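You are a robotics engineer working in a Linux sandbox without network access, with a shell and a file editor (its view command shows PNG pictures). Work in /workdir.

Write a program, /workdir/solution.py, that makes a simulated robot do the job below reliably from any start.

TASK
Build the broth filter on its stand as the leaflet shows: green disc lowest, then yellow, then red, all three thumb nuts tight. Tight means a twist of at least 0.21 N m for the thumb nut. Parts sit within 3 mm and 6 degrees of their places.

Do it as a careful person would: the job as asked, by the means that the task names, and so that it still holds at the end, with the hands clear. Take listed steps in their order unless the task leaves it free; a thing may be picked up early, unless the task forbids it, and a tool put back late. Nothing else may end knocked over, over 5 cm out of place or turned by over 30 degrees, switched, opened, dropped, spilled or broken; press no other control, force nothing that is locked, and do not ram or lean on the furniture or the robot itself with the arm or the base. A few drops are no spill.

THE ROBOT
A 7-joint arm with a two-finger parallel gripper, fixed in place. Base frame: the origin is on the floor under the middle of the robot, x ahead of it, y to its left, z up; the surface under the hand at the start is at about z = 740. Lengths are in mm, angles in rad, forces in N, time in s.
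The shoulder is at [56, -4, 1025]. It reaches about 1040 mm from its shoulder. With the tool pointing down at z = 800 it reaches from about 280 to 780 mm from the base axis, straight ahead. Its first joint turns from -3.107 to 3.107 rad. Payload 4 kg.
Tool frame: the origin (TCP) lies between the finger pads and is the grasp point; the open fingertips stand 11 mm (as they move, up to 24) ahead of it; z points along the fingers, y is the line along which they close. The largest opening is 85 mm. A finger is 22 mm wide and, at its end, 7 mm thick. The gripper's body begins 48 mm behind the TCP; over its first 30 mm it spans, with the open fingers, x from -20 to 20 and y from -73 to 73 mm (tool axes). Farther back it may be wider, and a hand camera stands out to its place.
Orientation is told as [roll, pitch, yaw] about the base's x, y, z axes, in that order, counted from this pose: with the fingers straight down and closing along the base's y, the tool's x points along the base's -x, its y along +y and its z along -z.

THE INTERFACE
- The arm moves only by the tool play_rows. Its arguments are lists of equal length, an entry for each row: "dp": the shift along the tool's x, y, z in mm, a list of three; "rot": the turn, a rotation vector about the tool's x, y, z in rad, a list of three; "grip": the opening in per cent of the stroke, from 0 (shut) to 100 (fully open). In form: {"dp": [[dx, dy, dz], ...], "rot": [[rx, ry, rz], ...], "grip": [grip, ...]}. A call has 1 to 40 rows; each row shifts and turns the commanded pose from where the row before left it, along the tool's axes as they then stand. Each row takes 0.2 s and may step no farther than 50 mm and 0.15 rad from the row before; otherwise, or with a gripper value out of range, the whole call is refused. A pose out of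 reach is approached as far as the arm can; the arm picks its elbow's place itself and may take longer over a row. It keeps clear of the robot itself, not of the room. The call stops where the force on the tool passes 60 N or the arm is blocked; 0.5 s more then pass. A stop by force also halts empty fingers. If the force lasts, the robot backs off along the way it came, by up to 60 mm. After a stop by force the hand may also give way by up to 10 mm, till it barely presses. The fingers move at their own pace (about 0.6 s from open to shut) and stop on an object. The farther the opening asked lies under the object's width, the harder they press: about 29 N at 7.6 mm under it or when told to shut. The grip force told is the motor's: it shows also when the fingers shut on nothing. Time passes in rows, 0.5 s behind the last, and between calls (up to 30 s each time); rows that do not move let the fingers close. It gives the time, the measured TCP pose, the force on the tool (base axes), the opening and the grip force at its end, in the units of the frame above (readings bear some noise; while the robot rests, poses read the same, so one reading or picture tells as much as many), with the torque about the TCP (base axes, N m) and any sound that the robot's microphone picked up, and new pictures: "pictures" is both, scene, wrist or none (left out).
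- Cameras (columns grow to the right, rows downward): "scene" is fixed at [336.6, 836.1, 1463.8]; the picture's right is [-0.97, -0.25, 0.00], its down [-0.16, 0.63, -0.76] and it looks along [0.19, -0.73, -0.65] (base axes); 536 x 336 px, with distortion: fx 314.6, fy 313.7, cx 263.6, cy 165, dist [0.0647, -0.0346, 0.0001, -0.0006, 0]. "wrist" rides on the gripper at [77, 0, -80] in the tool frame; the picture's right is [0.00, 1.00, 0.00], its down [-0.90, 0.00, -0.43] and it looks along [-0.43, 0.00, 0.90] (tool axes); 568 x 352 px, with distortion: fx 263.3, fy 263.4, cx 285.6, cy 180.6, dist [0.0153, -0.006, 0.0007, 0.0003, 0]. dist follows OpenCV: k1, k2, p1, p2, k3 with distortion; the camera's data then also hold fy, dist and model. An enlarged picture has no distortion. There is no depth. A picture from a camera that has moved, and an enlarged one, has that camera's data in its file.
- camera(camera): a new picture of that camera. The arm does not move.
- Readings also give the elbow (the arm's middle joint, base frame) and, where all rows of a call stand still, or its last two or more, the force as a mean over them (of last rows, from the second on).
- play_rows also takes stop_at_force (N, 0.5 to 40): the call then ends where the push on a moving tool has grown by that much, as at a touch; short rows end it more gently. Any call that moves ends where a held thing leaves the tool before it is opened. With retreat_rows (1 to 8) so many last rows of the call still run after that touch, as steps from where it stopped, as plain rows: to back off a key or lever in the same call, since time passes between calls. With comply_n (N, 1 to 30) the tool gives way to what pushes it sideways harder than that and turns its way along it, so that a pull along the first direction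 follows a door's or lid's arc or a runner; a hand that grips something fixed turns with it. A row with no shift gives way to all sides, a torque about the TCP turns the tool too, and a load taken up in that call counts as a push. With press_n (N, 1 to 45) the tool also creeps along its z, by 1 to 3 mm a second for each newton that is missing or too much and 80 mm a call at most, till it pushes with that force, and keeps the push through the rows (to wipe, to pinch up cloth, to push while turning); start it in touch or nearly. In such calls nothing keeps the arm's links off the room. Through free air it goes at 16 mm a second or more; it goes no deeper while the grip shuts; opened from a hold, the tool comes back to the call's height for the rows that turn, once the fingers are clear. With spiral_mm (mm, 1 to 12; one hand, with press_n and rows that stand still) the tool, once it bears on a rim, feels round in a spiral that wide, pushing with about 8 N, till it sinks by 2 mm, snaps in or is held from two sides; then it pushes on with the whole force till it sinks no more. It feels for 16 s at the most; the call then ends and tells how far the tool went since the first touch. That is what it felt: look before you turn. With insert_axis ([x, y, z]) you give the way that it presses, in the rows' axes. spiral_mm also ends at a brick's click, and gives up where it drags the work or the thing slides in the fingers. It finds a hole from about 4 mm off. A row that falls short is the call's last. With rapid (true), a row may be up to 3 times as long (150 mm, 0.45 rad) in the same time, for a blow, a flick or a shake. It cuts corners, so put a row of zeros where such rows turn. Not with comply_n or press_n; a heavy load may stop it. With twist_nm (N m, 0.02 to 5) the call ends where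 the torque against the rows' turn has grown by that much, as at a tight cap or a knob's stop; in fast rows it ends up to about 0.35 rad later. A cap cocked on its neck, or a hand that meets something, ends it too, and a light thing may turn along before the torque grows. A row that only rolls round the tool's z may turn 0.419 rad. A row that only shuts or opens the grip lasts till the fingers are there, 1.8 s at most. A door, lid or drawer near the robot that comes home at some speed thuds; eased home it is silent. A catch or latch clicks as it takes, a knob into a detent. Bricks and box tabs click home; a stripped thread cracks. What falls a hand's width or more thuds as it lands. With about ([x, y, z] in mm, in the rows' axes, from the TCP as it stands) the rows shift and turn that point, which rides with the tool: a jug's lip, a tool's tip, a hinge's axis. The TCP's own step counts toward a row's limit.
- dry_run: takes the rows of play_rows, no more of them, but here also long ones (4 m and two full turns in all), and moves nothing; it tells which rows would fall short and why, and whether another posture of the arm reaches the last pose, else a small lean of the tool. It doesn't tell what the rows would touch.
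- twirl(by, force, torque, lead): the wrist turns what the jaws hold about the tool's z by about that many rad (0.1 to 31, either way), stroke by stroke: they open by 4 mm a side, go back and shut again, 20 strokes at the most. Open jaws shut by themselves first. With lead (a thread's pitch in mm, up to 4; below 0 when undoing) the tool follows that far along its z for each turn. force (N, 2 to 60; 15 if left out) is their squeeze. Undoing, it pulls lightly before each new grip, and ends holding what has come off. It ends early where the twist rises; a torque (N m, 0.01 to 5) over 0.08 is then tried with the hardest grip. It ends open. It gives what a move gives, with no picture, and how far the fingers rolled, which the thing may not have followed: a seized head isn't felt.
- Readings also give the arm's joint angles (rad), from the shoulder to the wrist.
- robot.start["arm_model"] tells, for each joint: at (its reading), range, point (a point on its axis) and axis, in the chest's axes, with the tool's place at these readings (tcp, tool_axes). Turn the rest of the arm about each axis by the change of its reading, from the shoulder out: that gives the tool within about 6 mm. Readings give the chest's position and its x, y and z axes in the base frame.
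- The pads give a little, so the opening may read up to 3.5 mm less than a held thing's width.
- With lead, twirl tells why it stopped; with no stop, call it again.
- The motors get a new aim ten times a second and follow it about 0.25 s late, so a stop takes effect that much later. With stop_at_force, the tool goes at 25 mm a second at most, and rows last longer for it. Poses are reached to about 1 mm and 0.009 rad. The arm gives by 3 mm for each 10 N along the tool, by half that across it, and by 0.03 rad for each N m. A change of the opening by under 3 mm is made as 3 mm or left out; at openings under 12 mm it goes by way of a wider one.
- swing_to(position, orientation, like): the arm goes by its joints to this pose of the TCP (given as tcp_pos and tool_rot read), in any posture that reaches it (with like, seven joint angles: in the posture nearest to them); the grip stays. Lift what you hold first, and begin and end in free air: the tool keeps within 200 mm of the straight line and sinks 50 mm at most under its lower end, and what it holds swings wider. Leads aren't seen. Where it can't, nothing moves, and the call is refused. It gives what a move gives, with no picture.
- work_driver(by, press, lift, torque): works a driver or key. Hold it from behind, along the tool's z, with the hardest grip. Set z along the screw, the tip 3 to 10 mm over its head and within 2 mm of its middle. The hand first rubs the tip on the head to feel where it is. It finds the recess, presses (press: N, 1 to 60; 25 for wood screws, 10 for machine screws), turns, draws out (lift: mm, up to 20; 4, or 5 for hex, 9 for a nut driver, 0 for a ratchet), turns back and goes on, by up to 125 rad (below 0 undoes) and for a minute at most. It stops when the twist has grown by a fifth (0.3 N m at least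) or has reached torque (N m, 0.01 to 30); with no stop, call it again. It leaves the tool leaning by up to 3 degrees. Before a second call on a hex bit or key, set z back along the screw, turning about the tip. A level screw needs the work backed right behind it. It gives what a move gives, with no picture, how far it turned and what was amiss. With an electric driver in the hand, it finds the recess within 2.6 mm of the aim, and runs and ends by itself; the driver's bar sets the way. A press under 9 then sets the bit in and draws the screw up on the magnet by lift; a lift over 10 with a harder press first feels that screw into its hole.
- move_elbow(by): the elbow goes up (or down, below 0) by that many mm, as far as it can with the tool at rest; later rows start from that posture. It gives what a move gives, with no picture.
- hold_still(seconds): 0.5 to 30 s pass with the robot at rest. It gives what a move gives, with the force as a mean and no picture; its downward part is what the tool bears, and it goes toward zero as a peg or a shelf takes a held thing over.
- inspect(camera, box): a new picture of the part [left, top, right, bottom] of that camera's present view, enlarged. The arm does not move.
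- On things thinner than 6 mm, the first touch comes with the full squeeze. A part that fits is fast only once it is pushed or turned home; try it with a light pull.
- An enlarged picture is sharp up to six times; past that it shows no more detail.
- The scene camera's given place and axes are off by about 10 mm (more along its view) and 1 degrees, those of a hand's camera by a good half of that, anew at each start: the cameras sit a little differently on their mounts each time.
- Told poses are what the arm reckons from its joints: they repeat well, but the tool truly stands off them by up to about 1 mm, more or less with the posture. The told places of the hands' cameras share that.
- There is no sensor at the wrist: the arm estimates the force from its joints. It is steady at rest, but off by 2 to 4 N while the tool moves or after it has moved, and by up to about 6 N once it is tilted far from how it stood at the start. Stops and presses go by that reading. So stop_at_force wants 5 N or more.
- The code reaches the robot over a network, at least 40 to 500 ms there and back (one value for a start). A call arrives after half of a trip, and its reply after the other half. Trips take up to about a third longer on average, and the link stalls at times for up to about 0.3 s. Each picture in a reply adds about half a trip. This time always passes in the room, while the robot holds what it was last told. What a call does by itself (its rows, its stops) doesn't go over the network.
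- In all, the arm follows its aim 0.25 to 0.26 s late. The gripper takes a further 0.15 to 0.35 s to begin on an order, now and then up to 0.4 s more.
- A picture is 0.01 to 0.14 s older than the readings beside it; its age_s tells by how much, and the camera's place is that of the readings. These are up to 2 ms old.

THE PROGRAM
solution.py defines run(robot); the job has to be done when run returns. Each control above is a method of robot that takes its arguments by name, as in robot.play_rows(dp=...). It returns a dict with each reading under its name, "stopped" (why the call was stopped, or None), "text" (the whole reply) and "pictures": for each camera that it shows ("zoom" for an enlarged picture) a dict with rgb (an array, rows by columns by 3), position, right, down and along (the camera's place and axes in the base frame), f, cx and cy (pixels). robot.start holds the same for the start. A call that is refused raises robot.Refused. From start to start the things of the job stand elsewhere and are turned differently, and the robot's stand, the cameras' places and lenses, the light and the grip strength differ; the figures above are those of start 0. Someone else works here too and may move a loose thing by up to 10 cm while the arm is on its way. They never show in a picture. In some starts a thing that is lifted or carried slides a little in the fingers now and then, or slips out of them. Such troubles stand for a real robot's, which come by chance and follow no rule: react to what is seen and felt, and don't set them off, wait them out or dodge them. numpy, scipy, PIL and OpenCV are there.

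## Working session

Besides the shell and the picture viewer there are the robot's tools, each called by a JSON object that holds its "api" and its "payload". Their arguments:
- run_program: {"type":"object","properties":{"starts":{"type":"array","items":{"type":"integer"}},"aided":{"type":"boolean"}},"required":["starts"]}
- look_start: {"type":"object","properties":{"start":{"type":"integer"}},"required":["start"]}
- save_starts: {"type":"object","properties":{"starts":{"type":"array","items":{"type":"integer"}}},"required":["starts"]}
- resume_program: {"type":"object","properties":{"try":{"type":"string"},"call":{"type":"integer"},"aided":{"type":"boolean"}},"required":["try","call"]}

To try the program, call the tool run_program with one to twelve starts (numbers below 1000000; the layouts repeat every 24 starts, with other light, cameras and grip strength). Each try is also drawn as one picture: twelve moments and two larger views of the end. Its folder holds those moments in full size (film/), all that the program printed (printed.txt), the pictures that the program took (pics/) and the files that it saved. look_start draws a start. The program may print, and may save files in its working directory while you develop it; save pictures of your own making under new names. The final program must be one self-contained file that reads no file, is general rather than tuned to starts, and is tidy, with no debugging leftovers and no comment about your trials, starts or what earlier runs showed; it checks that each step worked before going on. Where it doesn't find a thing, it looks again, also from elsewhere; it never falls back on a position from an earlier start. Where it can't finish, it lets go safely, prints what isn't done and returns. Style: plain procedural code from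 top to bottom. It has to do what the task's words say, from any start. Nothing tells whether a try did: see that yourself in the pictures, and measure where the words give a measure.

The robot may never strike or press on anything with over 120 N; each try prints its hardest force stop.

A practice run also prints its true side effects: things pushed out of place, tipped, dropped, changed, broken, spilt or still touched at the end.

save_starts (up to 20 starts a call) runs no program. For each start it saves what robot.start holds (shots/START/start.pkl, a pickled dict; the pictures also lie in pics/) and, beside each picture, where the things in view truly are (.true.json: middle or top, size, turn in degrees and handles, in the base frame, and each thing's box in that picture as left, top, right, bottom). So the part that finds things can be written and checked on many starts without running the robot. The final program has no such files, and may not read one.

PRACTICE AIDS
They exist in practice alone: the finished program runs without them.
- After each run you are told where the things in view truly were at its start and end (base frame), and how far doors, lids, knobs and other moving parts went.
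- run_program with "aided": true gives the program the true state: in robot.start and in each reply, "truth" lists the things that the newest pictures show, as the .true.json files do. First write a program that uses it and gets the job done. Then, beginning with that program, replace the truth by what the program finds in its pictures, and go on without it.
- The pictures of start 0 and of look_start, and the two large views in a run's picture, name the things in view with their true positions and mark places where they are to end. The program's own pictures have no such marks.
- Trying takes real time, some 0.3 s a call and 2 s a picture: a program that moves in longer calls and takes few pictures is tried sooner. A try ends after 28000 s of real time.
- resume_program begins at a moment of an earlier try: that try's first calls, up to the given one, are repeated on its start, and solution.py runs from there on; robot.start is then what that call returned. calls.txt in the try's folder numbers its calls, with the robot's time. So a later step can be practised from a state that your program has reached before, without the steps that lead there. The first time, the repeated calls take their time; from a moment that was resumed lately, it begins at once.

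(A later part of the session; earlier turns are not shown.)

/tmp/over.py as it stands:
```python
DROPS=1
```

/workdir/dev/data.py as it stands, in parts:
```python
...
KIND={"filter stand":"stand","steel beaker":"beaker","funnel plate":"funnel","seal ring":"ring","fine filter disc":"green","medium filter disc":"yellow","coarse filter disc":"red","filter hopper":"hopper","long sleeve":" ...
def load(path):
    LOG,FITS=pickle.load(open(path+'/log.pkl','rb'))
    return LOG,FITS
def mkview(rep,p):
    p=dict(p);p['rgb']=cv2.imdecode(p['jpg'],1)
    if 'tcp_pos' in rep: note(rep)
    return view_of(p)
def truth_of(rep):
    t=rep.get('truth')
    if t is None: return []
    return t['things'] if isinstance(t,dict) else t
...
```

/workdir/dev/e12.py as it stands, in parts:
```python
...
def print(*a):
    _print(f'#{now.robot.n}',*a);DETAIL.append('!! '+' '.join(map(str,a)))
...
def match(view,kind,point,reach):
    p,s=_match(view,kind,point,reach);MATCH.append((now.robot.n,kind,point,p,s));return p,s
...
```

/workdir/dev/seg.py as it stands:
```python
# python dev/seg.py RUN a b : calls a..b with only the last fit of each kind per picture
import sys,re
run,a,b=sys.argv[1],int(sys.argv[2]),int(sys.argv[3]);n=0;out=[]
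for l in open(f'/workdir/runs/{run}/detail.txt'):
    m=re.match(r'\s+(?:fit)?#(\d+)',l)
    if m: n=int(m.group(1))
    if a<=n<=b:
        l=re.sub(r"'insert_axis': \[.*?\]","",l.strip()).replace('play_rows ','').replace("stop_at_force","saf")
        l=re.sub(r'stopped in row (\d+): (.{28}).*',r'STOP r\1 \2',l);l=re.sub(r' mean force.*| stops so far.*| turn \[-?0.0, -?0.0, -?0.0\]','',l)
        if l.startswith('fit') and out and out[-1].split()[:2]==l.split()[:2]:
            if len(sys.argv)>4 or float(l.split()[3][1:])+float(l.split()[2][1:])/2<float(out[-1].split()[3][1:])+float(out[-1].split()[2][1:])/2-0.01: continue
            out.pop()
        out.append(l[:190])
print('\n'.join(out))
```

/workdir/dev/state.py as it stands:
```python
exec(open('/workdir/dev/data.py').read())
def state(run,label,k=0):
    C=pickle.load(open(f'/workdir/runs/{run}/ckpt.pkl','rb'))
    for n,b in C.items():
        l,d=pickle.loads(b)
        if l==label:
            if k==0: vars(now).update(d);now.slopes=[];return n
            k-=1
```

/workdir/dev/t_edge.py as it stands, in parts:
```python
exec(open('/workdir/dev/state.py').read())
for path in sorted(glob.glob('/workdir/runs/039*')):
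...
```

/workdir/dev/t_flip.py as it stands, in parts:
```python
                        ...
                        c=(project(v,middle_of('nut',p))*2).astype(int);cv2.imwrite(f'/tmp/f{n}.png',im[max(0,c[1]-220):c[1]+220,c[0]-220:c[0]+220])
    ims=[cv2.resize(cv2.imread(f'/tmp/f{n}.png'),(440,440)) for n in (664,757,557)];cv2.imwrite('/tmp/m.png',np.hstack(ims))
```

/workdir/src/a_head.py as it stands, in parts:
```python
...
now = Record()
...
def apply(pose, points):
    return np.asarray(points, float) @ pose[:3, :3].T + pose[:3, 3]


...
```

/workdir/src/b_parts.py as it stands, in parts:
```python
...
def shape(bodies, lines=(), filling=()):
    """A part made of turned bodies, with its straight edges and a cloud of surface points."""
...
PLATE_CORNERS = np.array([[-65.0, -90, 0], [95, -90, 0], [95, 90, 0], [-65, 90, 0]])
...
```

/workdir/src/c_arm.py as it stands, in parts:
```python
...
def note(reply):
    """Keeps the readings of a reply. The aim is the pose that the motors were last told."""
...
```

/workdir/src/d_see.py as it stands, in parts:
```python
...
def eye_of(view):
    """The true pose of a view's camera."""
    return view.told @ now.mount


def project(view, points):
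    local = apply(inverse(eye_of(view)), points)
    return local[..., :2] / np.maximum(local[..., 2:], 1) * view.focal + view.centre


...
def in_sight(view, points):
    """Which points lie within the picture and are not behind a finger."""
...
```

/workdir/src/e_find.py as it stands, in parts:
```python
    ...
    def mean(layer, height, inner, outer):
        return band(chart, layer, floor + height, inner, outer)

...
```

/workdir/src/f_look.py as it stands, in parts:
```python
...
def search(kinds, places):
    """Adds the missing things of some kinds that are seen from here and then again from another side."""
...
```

```bash
cd /workdir
cat > dev/track.py <<'EOF'
# python dev/track.py RUN name [a b]: true places of a kind over time (changes only)
exec(open('/workdir/dev/data.py').read())
LOG,FITS=load('/workdir/runs/'+sys.argv[1]);a,b=(int(sys.argv[3]),int(sys.argv[4])) if len(sys.argv)>3 else (0,9999);seen=[]
for m,name,kw,rep,pics in LOG:
    if pics and m<=b:
        for t in truth_of(rep):
            if KIND.get(t['name'])==sys.argv[2] and not any(np.linalg.norm(np.array(t['centre'])-c)<4 and abs(tl-t['tilt'])<8 for c,tl in seen):
                seen.append((t['centre'],t['tilt']))
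                if m>=a: print(m,t['centre'],t['tilt'],t['yaw'])
EOF
python dev/track.py 043_start38 yellow; python dev/track.py 043_start38 ring 340 600;  python dev/seg.py 043_start38 362 392 | cut -c1-150; echo; python dev/track.py 043_start34 sleeve;  python dev/seg.py 043_start34 174 186| cut -c1-150
```

```text
0 [36.0, 463.0, 753.0] 0 -42.0
173 [155.0, 490.0, 13.0] 0 -80.0
342 [386.0, 400.0, 876.0] 0 -144.0
368 [-44.0, 555.0, 784.0] 0 125.0
372 [-32.0, 550.0, 749.0] 0 125.0
409 [-33.0, 550.0, 785.0] 0 126.0
412 [386.0, 400.0, 937.0] 0 97.0
fit#362 ring q0.52 e0.62 at [-43.8, 554.7, 740.0] moved [0.1, 0.3, 0.0]
#363 t723.8 n3  p[-7.9, 540.7, 790.4] F[0.8, 1.4, -0.2] g22.0 q3=-0.265
fit#364 ring q0.55 e0.68 at [-43.5, 554.8, 740.0] moved [0.2, 0.1, 0.0]
#365 t725.5 n4 {'saf': 9} p[-7.7, 541.5, 776.8] F[0.8, -0.1, -0.1] g22.0 q3=-0.258
#366 t727.0 n1  p[-7.8, 541.6, 776.8] F[0.7, -0.2, 0.3] g5.9 q3=-0.257
#367 t728.5 n4  p[-7.4, 541.9, 811.9] F[-0.3, 1.2, -2.5] g5.9 q3=-0.271
fit#368 ring q0.67 e0.75 at [-44.8, 555.3, 774.7] moved [-0.0, -0.0, -0.0]
!! DROP ring at [-8.0, 542.0, 874.0]
#369 t732.0 n5  p[-7.7, 541.2, 999.8] F[0.8, 0.6, -1.8] g18.7 q3=-0.314
!! ring: the ring is not in the fingers; trying again.
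#370 t732.9 n1  p[-8.1, 541.3, 1018.8] F[0.8, 1.7, -1.7] g18.7 q3=-0.316
#371 t736.6 n15  p[46.1, 456.9, 1044.1] F[0.2, 1.1, -1.7] g18.7 q3=-0.044
#379 t748.4 n18  p[39.3, 388.7, 1034.1] F[-0.6, 1.9, -0.7] g18.7 q3=-0.314
#387 t761.0 n18  p[23.9, 455.5, 1043.2] F[1.1, 0.1, -1.2] g18.7 q3=-0.559

0 [683.0, -17.0, 794.0] 0 -46.0
0 [723.0, 21.0, 794.0] 0 -46.0
0 [762.0, 60.0, 794.0] 0 -46.0
235 [722.0, 23.0, 830.0] 1 -46.0
237 [486.0, 385.0, 1075.0] 0 39.0
245 [488.0, 384.0, 806.0] 0 39.0
255 [762.0, 60.0, 830.0] 0 -46.0
257 [361.0, 349.0, 1076.0] 1 -42.0
265 [359.0, 352.0, 806.0] 0 -41.0
#175 t302.4 n15  p[359.8, 209.4, 1035.3] F[2.4, -0.7, 1.6] g85.1 q3=-0.086
conf nut [352.0, 137.0, 749.0] tilt 4 True
== 0 call 176 t 302.4
#177 t308.9 n22  p[675.9, -20.6, 901.8] F[0.4, -0.4, 0.0] g39.6 q3=0.056
fit#178 sleeve q0.63 e0.54 at [681.5, -16.7, 752.0] moved [0.6, 0.3, 0.0]
#179 t310.6 n3  p[673.2, -21.3, 869.5] F[0.1, 0.1, 0.7] g39.6 q3=-0.007
fit#180 sleeve q0.49 e0.51 at [680.8, -16.5, 752.0] moved [0.3, 0.2, 0.0]
#181 t313.7 n10 {'saf': 9} p[673.0, -20.8, 826.9] F[0.4, 1.1, 0.6] g39.6 q3=-0.086
#182 t315.2 n1  p[673.0, -20.8, 827.3] F[0.5, 1.1, 1.0] g17.3 q3=-0.086
#183 t317.0 n4  p[672.4, -20.7, 862.9] F[0.1, -0.2, -0.7] g0.0 q3=-0.031 STOP r4 the held thing left the tool
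!! sleeve: the sleeve is not in the fingers; trying again.
#184 t318.3 n1  p[672.3, -20.7, 862.8] F[0.1, -0.3, -0.7] g7.9 q3=-0.031
#185 t319.2 n1  p[671.7, -20.7, 882.8] F[0.6, 1.2, 0.1] g7.9 q3=0.003
#186 t322.4 n12  p[666.0, -30.3, 1043.5] F[0.9, -0.3, -0.1] g7.9 q3=0.44
```

```bash
cd /workdir && python dev/seg.py 043_start38 160 176 | cut -c1-170; python dev/track.py 043_start38 beaker;  python - <<'EOF'
exec(open('/workdir/dev/data.py').read())
LOG,FITS=load('/workdir/runs/043_start38')
print([m for m,name,kw,rep,pics in LOG[:175] if pics and any(t['name'].startswith('medium') for t in truth_of(rep))][-6:])
print([(m,l) for m,name,kw,rep,pics in LOG[:300] for l in rep.get('text','').split('\n') if 'heard' in l])
EOF
python dev/pics.py 2 1.0 043_start38:173 :175 :177 :179 > /dev/null; ls runs/043_start38/film
```

```text
#160 t349.0 n3  p[135.9, 537.3, 866.3] F[-0.8, -0.8, -1.9] g77.2 q3=-0.024
#161 t352.1 n3  p[134.8, 534.7, 879.8] F[0.0, 1.0, -1.2] g82.4 q3=-0.038
fit#162 beaker q0.39 e0.68 at [134.5, 535.0, 740.0] moved [-0.1, 0.2, 0.0]
#163 t353.9 n3  p[134.3, 534.4, 847.6] F[-1.2, 0.1, 0.4] g82.4 q3=-0.038
fit#164 beaker q0.43 e0.71 at [134.8, 535.1, 740.0] moved [-0.2, 0.1, 0.0]
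#165 t356.3 n7 {'saf': 9} p[135.0, 535.2, 817.6] F[0.2, -0.5, 1.2] g82.4 q3=-0.019
#166 t358.1 n1  p[135.1, 535.2, 817.7] F[-0.2, -0.3, 0.8] g62.8 q3=-0.019
#167 t359.5 n4  p[135.2, 535.1, 852.7] F[-0.3, 0.8, -3.7] g62.8 q3=-0.023
fit#168 beaker q0.50 e0.70 at [134.6, 535.3, 775.2] moved [0.0, -0.0, 0.1] turn [0.1, -0.0, 0.0]
#169 t363.0 n21  p[134.6, 535.3, 998.8] F[1.0, 0.6, -0.8] g0.7 q3=-0.044 heard: thud | STOP r5 the held thing left the tool
!! beaker: the beaker is not in the fingers; trying again.
#170 t364.3 n1  p[134.8, 535.1, 998.8] F[1.6, 0.8, -1.4] g7.9 q3=-0.044
#171 t365.1 n1  p[134.7, 534.8, 1018.4] F[0.7, -0.1, -1.0] g7.9 q3=-0.045
#172 t369.5 n18  p[144.3, 528.2, 1044.7] F[1.2, -0.6, -1.8] g7.9 q3=0.478
fit#173 green q0.63 e0.58 at [60.6, 620.8, 740.0] moved [-0.2, -0.2, 0.0]
fit#174 yellow q0.06 e0.07 at [28.9, 456.3, 740.0] moved [0.1, -0.3, 0.0]
fit#175 ring q0.61 e0.75 at [258.0, 534.1, 740.0] moved [0.2, 0.3, 0.0]
fit#176 ring q0.59 e0.63 at [184.8, 427.2, 740.0] moved [-0.0, 0.2, 0.0]
0 [398.0, 641.0, 781.0] 0 110.0
154 [398.0, 642.0, 816.0] 0 111.0
156 [134.0, 535.0, 822.0] 0 6.0
162 [135.0, 535.0, 781.0] 0 5.0
168 [135.0, 535.0, 816.0] 0 6.0
173 [35.0, 509.0, 772.0] 90 113.0
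243 [36.0, 509.0, 806.0] 90 112.0
245 [61.0, 475.0, 825.0] 10 64.0
253 [78.0, 419.0, 781.0] 0 66.0
297 [76.0, 418.0, 815.0] 0 65.0
299 [386.0, 399.0, 830.0] 0 46.0
305 [386.0, 399.0, 799.0] 0 46.0
[156, 162, 164, 168, 173, 174]
[(169, 'heard: thud')]
00_0s.png
01_76s.png
02_184s.png
03_286s.png
04_455s.png
05_878s.png
06_1081s.png
07_1481s.png
08_1826s.png
09_2247s.png
10_3066s.png
11_3291s.png
```

```bash
cd /workdir && python dev/track.py 043_start39 nut; python dev/seg.py 043_start39 788 800 | cut -c1-170; grep -n "conf\|study\|!!" runs/043_start39/detail.txt | tail -42 | cut -c1-140
```

```text
#788 t1779.2 n1  p[336.7, 441.9, 1052.2] F[0.4, -0.3, 1.6] g35.3 q3=0.347
== 18 call 788 t 1779.2
#789 t1788.6 n34  p[779.7, 76.6, 820.8] F[-0.6, -0.5, 2.7] g40.3 q3=-0.176
fit#790 nut q0.49 e0.65 at [777.6, 69.4, 740.0] moved [0.1, -0.1, 0.0]
#791 t1790.3 n3  p[776.1, 71.3, 788.9] F[1.2, -0.3, 3.9] g40.3 q3=-0.175
fit#792 nut q0.45 e0.63 at [778.0, 69.3, 740.0] moved [-0.2, -0.1, 0.0]
#793 t1792.5 n5 {'saf': 9} p[775.9, 71.9, 771.2] F[1.1, -0.1, 3.5] g40.3 q3=-0.173
#794 t1793.9 n1  p[775.8, 72.0, 771.0] F[1.3, 0.1, 3.4] g28.1 q3=-0.173
#795 t1795.5 n4  p[776.2, 72.2, 806.5] F[0.1, -0.8, 1.1] g28.1 q3=-0.178
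fit#796 nut q0.48 e0.51 at [779.1, 69.9, 774.7] moved [0.1, 0.0, 0.0]
#797 t1799.0 n21  p[680.6, 138.7, 932.5] F[1.4, -1.2, 2.2] g0.0 q3=-0.077 heard: thud, thud | STOP r9 the held thing left the tool
!! nut: the nut is not in the fingers; trying again.
#798 t1800.3 n1  p[680.6, 138.8, 932.7] F[1.4, -1.3, 2.2] g7.9 q3=-0.077
#799 t1801.2 n1  p[679.9, 138.5, 952.9] F[0.1, -0.9, 1.5] g7.9 q3=-0.079
#800 t1807.6 n28  p[681.3, 135.9, 986.0] F[0.7, -0.3, 3.7] g7.9 q3=0.517
1546:   conf nut [775.0, 371.0, 754.0] tilt 93 False
1557:   conf nut [537.0, 442.0, 752.0] tilt 56 False
1559:   conf nut [538.0, 439.0, 752.0] tilt 60 False
1564:   conf nut [751.0, 356.0, 754.0] tilt 79 False
1567:   conf nut [750.0, 358.0, 754.0] tilt 81 False
1571:   conf nut [780.0, 410.0, 755.0] tilt 100 False
1573:   conf nut [785.0, 407.0, 755.0] tilt 104 False
1578:   conf nut [304.0, 467.0, 754.0] tilt 95 False
1582:   conf nut [301.0, 464.0, 754.0] tilt 90 False
1586:   conf nut [762.0, 344.0, 756.0] tilt 118 False
1588:   conf nut [761.0, 346.0, 756.0] tilt 121 False
1596:   conf nut [480.0, 327.0, 754.0] tilt 92 False
1598:   conf nut [476.0, 328.0, 754.0] tilt 89 False
1600:!! nut: no nut was found; trying again.
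1606:   conf nut [770.0, 536.0, 756.0] tilt 114 False
1609:   conf nut [769.0, 537.0, 756.0] tilt 112 True
1616:   study nut [765.4, 525.3, 773.1] tilt 102 True true []
1628:!! nut: the fingers met something beside the nut; trying again.
1643:   study nut [759.2, 550.9, 755.2] tilt 98 True true []
1652:!! nut: the nut is not where it was; trying again.
1655:!! nut: the arm was stopped on its way (stopped in row 3: the held thing left the tool; the commanded pose is now the measured one); tr
1662:   conf nut [826.0, 524.0, 756.0] tilt 110 False
1664:   conf nut [827.0, 518.0, 756.0] tilt 109 False
1670:   conf nut [818.0, 368.0, 754.0] tilt 74 False
1673:   conf nut [816.0, 373.0, 754.0] tilt 79 True
1681:   study nut [811.3, 377.9, 758.1] tilt 80 True true []
1695:!! nut: the fingers met something beside the nut; trying again.
1714:   conf nut [751.0, 512.0, 754.0] tilt 84 False
1716:   conf nut [747.0, 508.0, 754.0] tilt 85 False
1720:   conf nut [737.0, 149.0, 766.0] tilt 76 False
1722:   conf nut [738.0, 150.0, 766.0] tilt 81 False
1726:   conf nut [450.0, 507.0, 778.0] tilt 84 False
1728:   conf nut [451.0, 511.0, 778.0] tilt 84 False
1733:   conf nut [749.0, 511.0, 754.0] tilt 84 False
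1735:   conf nut [746.0, 508.0, 754.0] tilt 86 False
1739:   conf nut [852.0, 380.0, 754.0] tilt 78 True
1745:   study nut [850.0, 381.1, 757.4] tilt 79 True true []
1756:!! nut: the fingers met something beside the nut; trying again.
1767:   study nut [854.1, 382.3, 759.4] tilt 80 True true []
1777:!! nut: the fingers met something beside the nut; trying again.
1778:!! STOPPED the fingers met something beside the nut
1783:!! cpu 841 calls 1726
```

```bash
cd /workdir && python - <<'EOF'
exec(open('/workdir/dev/data.py').read())
LOG,FITS=load('/workdir/runs/043_start39')
print([m for m,name,kw,rep,pics in LOG[797:900] if name=='camera'])
ims=[]
for m,name,kw,rep,pics in LOG[797:1000]:
    if name=='camera' and len(ims)<4:
        ims.append(cv2.imdecode(pics['wrist']['jpg'],1)[...,::-1].copy());cv2.putText(ims[-1],str(m),(5,20),0,0.6,(0,255,255),2)
cv2.imwrite('/tmp/m.png',np.vstack([np.hstack(ims[:2]),np.hstack(ims[2:])]))
EOF
```

```text
[801, 811, 827, 836, 849, 865, 880, 898]
```

View /tmp/m.png

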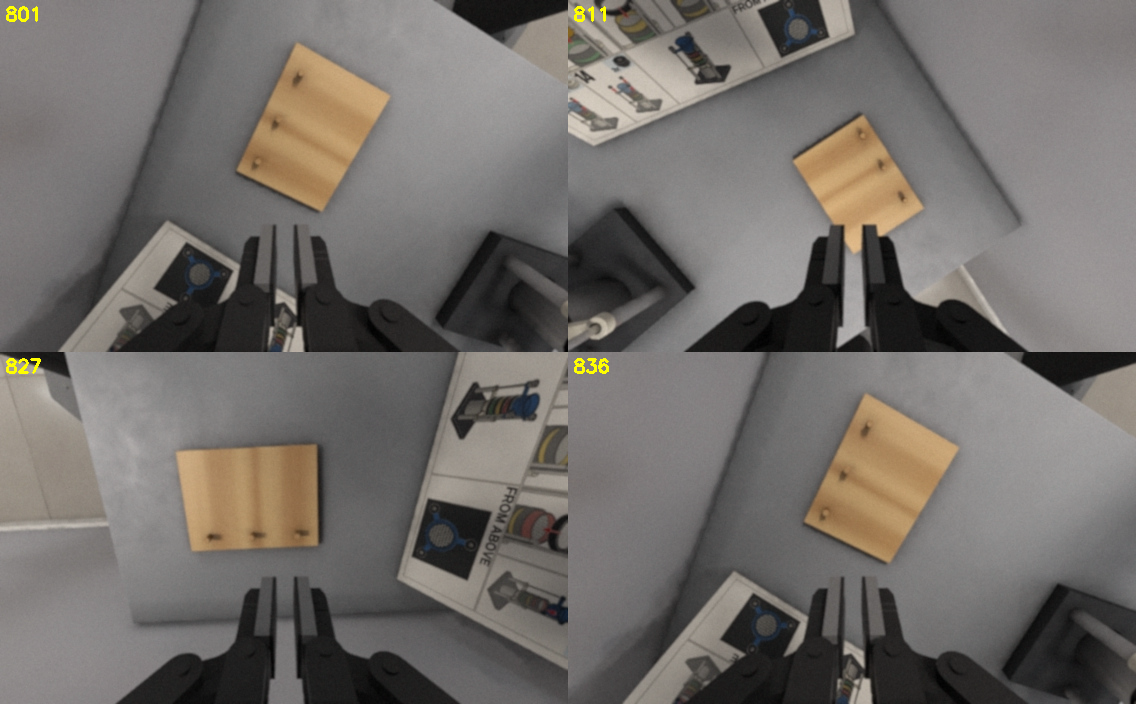

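View /workdir/runs/043_start39/film.png

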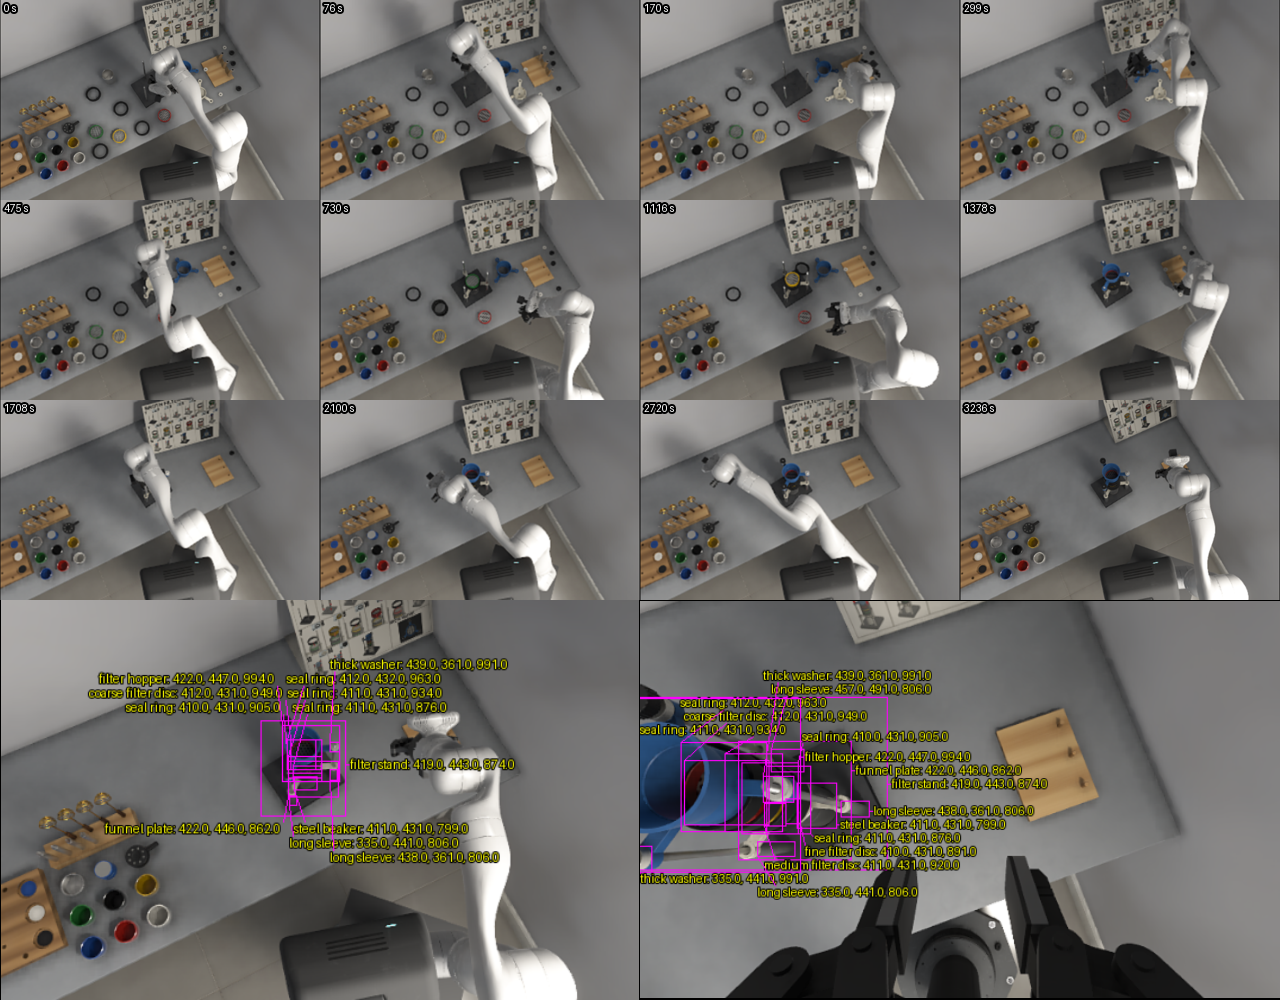

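```bash
cd /workdir && ls runs/043_start39 runs/043_start39/film; python - <<'EOF'
import cv2,numpy as np,glob
f=sorted(glob.glob('/workdir/runs/043_start39/film/*'))
a=cv2.imread(f[8]);b=cv2.imread(f[11]);print(a.shape)
g=lambda im:(255*(cv2.resize(im,None,fx=1100/im.shape[1],fy=1100/im.shape[1],interpolation=cv2.INTER_CUBIC)/255.)**0.7).astype('u1')
cv2.imwrite('/tmp/m.png',np.vstack([g(cv2.imread(f[10])),g(b)]))
EOF
```

```text
runs/043_start39:
calls.txt
ckpt.pkl
detail.txt
film
film.png
log.pkl
match.pkl
pics
printed.txt
solution.py

runs/043_start39/film:
00_0s.png
01_76s.png
02_170s.png
03_299s.png
04_475s.png
05_730s.png
06_1116s.png
07_1378s.png
08_1708s.png
09_2100s.png
10_2720s.png
11_3236s.png
(400, 640, 3)
```

View /tmp/m.png

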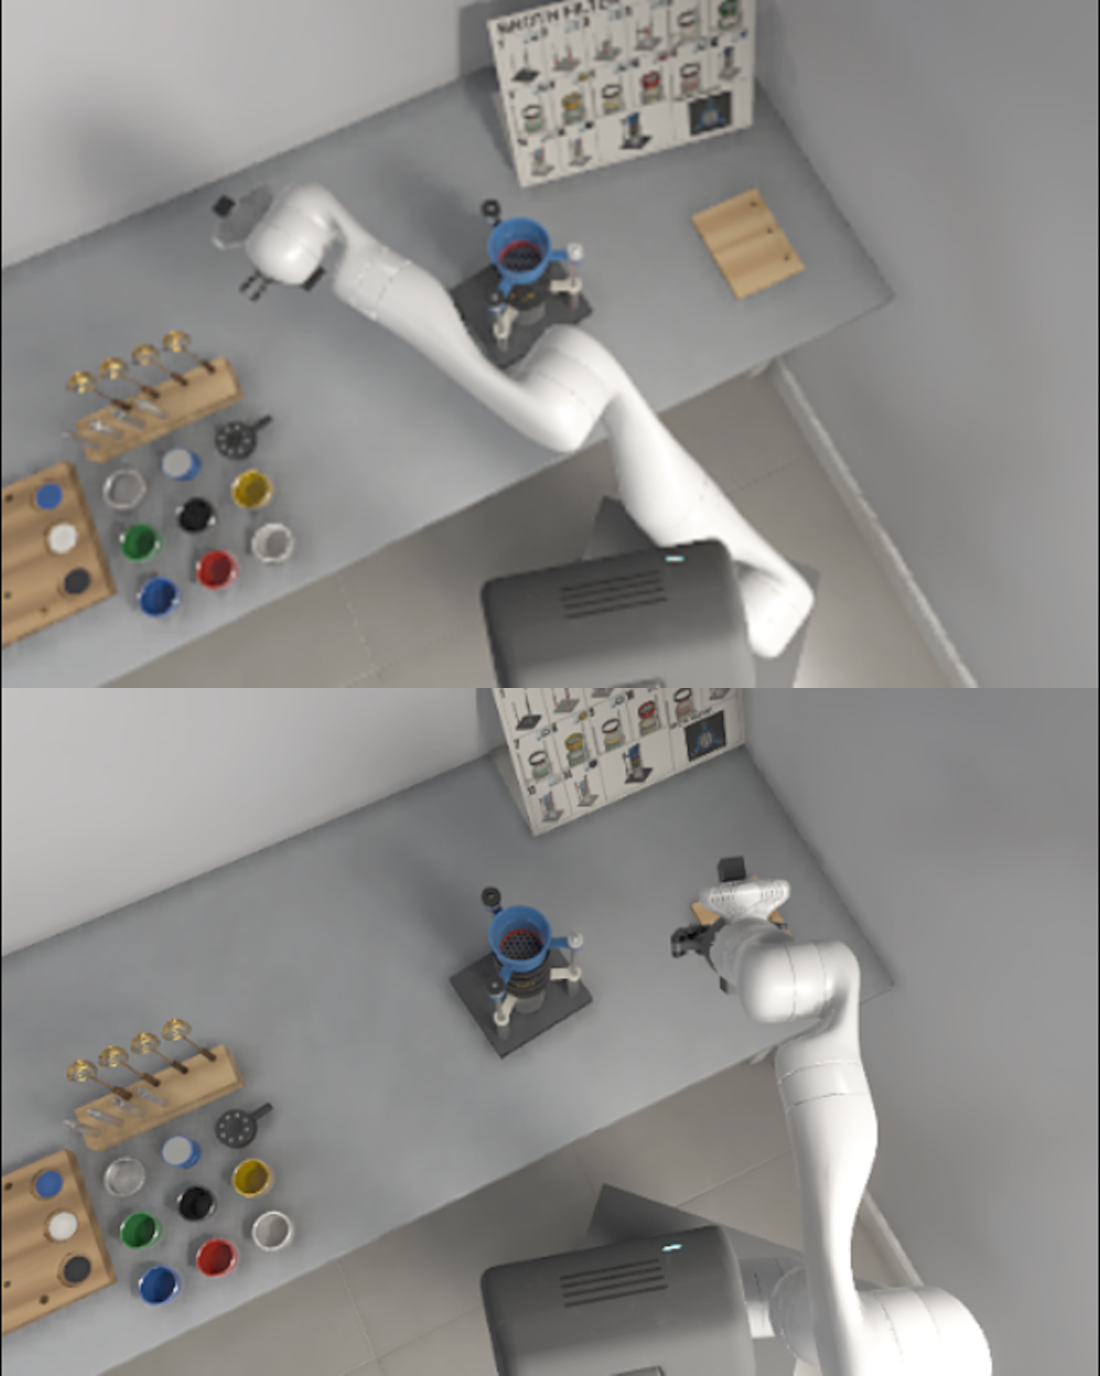

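```bash
cd /workdir && python - <<'EOF'
exec(open('/workdir/dev/state.py').read())
LOG,FITS=load('/workdir/runs/043_start39');state('043_start39',18)
ims=[];eyes=[]
for m,name,kw,rep,pics in LOG[797:]:
    if 'tcp_pos' in rep: note(rep)
    if name=='camera':
        v=mkview(rep,pics['wrist']);P=apply(now.stand.pose,PLATE_CORNERS)
        e=eye_of(v)[:3,3]
        if in_sight(v,P).sum()>=3 and all(np.linalg.norm(e-o)>120 for o in eyes) and len(ims)<6:
            eyes.append(e);c=project(v,P.mean(0)).astype(int);im=cv2.getRectSubPix(v.rgb[...,::-1].copy(),(190,170),(float(c[0]),float(c[1])))
            im=(255*(cv2.resize(im,None,fx=2.2,fy=2.2,interpolation=cv2.INTER_CUBIC)/255.)**0.5).astype('u1');cv2.putText(im,str(m),(5,20),0,0.6,(0,255,255),2);ims.append(im)
ims+=[ims[0]*0]*(6-len(ims))
cv2.imwrite('/tmp/m.png',np.vstack([np.hstack(ims[:3]),np.hstack(ims[3:])]))
print({(t['name'],tuple(t['centre'])) for l in LOG[797:] for t in truth_of(l[3]) if 'nut' in t['name']})
EOF
```

```text
set()
```

View /tmp/m.png

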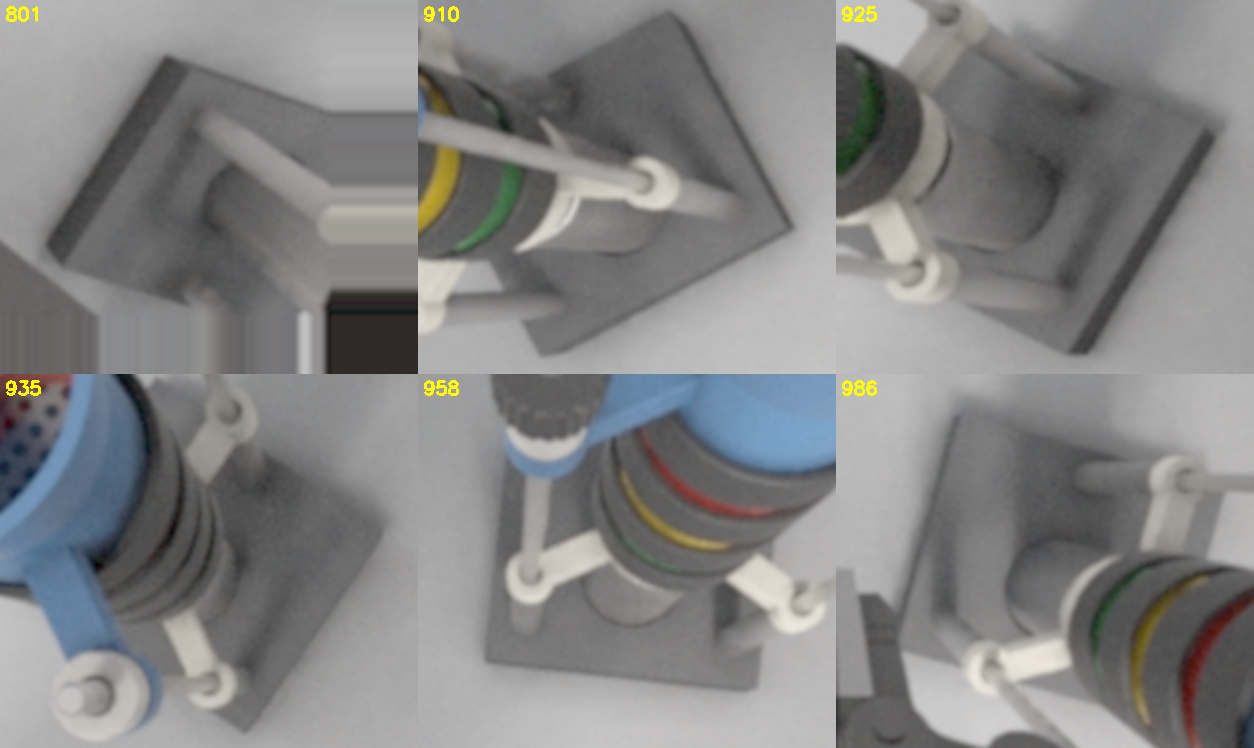

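```bash
cd /workdir && cat > dev/falls.py <<'EOF'
# natural and deliberate falls: height, and how many calls the recovery took
import glob,re,sys
for p in sorted(glob.glob('/workdir/runs/'+sys.argv[1])):
    L=open(p+'/detail.txt').read().split('\n');out=[]
    for i,l in enumerate(L):
        if 'not in the fingers' in l:
            prev=[x for x in L[max(0,i-3):i] if re.match(r'   #\d+',x)][-1];forced=any('DROP' in x for x in L[i-3:i])
            n=int(re.match(r'   #(\d+)',prev)[1]);z=float(re.search(r'p\[.*?, .*?, (.*?)\]',prev)[1])
            step=[x for x in L[:i] if x.startswith('==')][-1].split()[1]
            nxt=[int(x.split()[3]) for x in L[i:] if x.startswith('==') and int(x.split()[1])>int(step)]
            if not forced or len(sys.argv)>2: out.append(f"{'*'*forced}{l.split()[1][:-1]}@{z-740:.0f}:{nxt[0]-n if nxt else 'FAIL'}")
    if out: print(p.split('/')[-1],' '.join(out))
EOF
python dev/falls.py '0[34][3569]*'; python dev/track.py 043_start39 ring 280 620
```

```text
299 [-3.0, 582.0, 784.0] 0 -54.0
304 [251.0, 571.0, 767.0] 180 -144.0
354 [256.0, 570.0, 767.0] 180 -144.0
404 [255.0, 570.0, 769.0] 171 -144.0
411 [240.0, 564.0, 749.0] 0 -24.0
411 [267.0, 587.0, 762.0] 161 -151.0
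459 [241.0, 565.0, 785.0] 0 -25.0
459 [274.0, 593.0, 788.0] 140 -154.0
461 [410.0, 432.0, 938.0] 0 -49.0
461 [451.0, 442.0, 940.0] 136 -180.0
469 [408.0, 430.0, 905.0] 0 -50.0
469 [446.0, 438.0, 905.0] 124 174.0
473 [547.0, 422.0, 762.0] 20 -10.0
538 [549.0, 420.0, 797.0] 20 -14.0
542 [466.0, 189.0, 791.0] 3 112.0
550 [465.0, 191.0, 749.0] 0 -53.0
556 [466.0, 191.0, 784.0] 0 -51.0
561 [435.0, 278.0, 749.0] 0 -52.0
574 [436.0, 278.0, 785.0] 0 -54.0
578 [411.0, 429.0, 967.0] 0 -31.0
586 [411.0, 430.0, 934.0] 0 -31.0
612 [273.0, 738.0, 777.0] 13 127.0
614 [413.0, 429.0, 998.0] 2 178.0Traceback (most recent call last):
  File "/workdir/dev/falls.py", line 4, in <module>
    L=open(p+'/detail.txt').read().split('\n');out=[]
      ~~~~^^^^^^^^^^^^^^^^^
FileNotFoundError: [Errno 2] No such file or directory: '/workdir/runs/033_start1/detail.txt'
```

```bash
cd /workdir && wc -l src/*.py && cat build.sh mk.sh && ls runs | tail -20
```

```text
    98 src/a_head.py
    97 src/b_parts.py
   316 src/c_arm.py
   273 src/d_see.py
   380 src/e_find.py
   279 src/f_look.py
   172 src/g_grasp.py
   295 src/h_skills.py
   118 src/i_nuts.py
   161 src/z_run.py
  2189 total
#!/bin/bash
# build.sh            -> final solution.py ; build.sh dev [experiment files] -> with hooks
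cd /workdir
if [ "$1" = dev ]; then shift; cat src/*.py dev/hook.py "$@" > solution.py; else cat src/*.py > solution.py; fi
python -c "import ast;ast.parse(open('solution.py').read())" && wc -l solution.py
#!/bin/bash
# mk.sh file 'A=..;B=..'  -> dev build with overrides
cd /workdir; echo "$2" | tr ';' '\n' > /tmp/over.py; ./build.sh dev $1 /tmp/over.py
039_start16
039_start18
039_start19
039_start2
039_start20
039_start8
039_start9
040_start19
041_start19
042_start19
043_start34
043_start37
043_start38
043_start39
043_start41
043_start42
043_start43
043_start44
043_start45
043_start47
```

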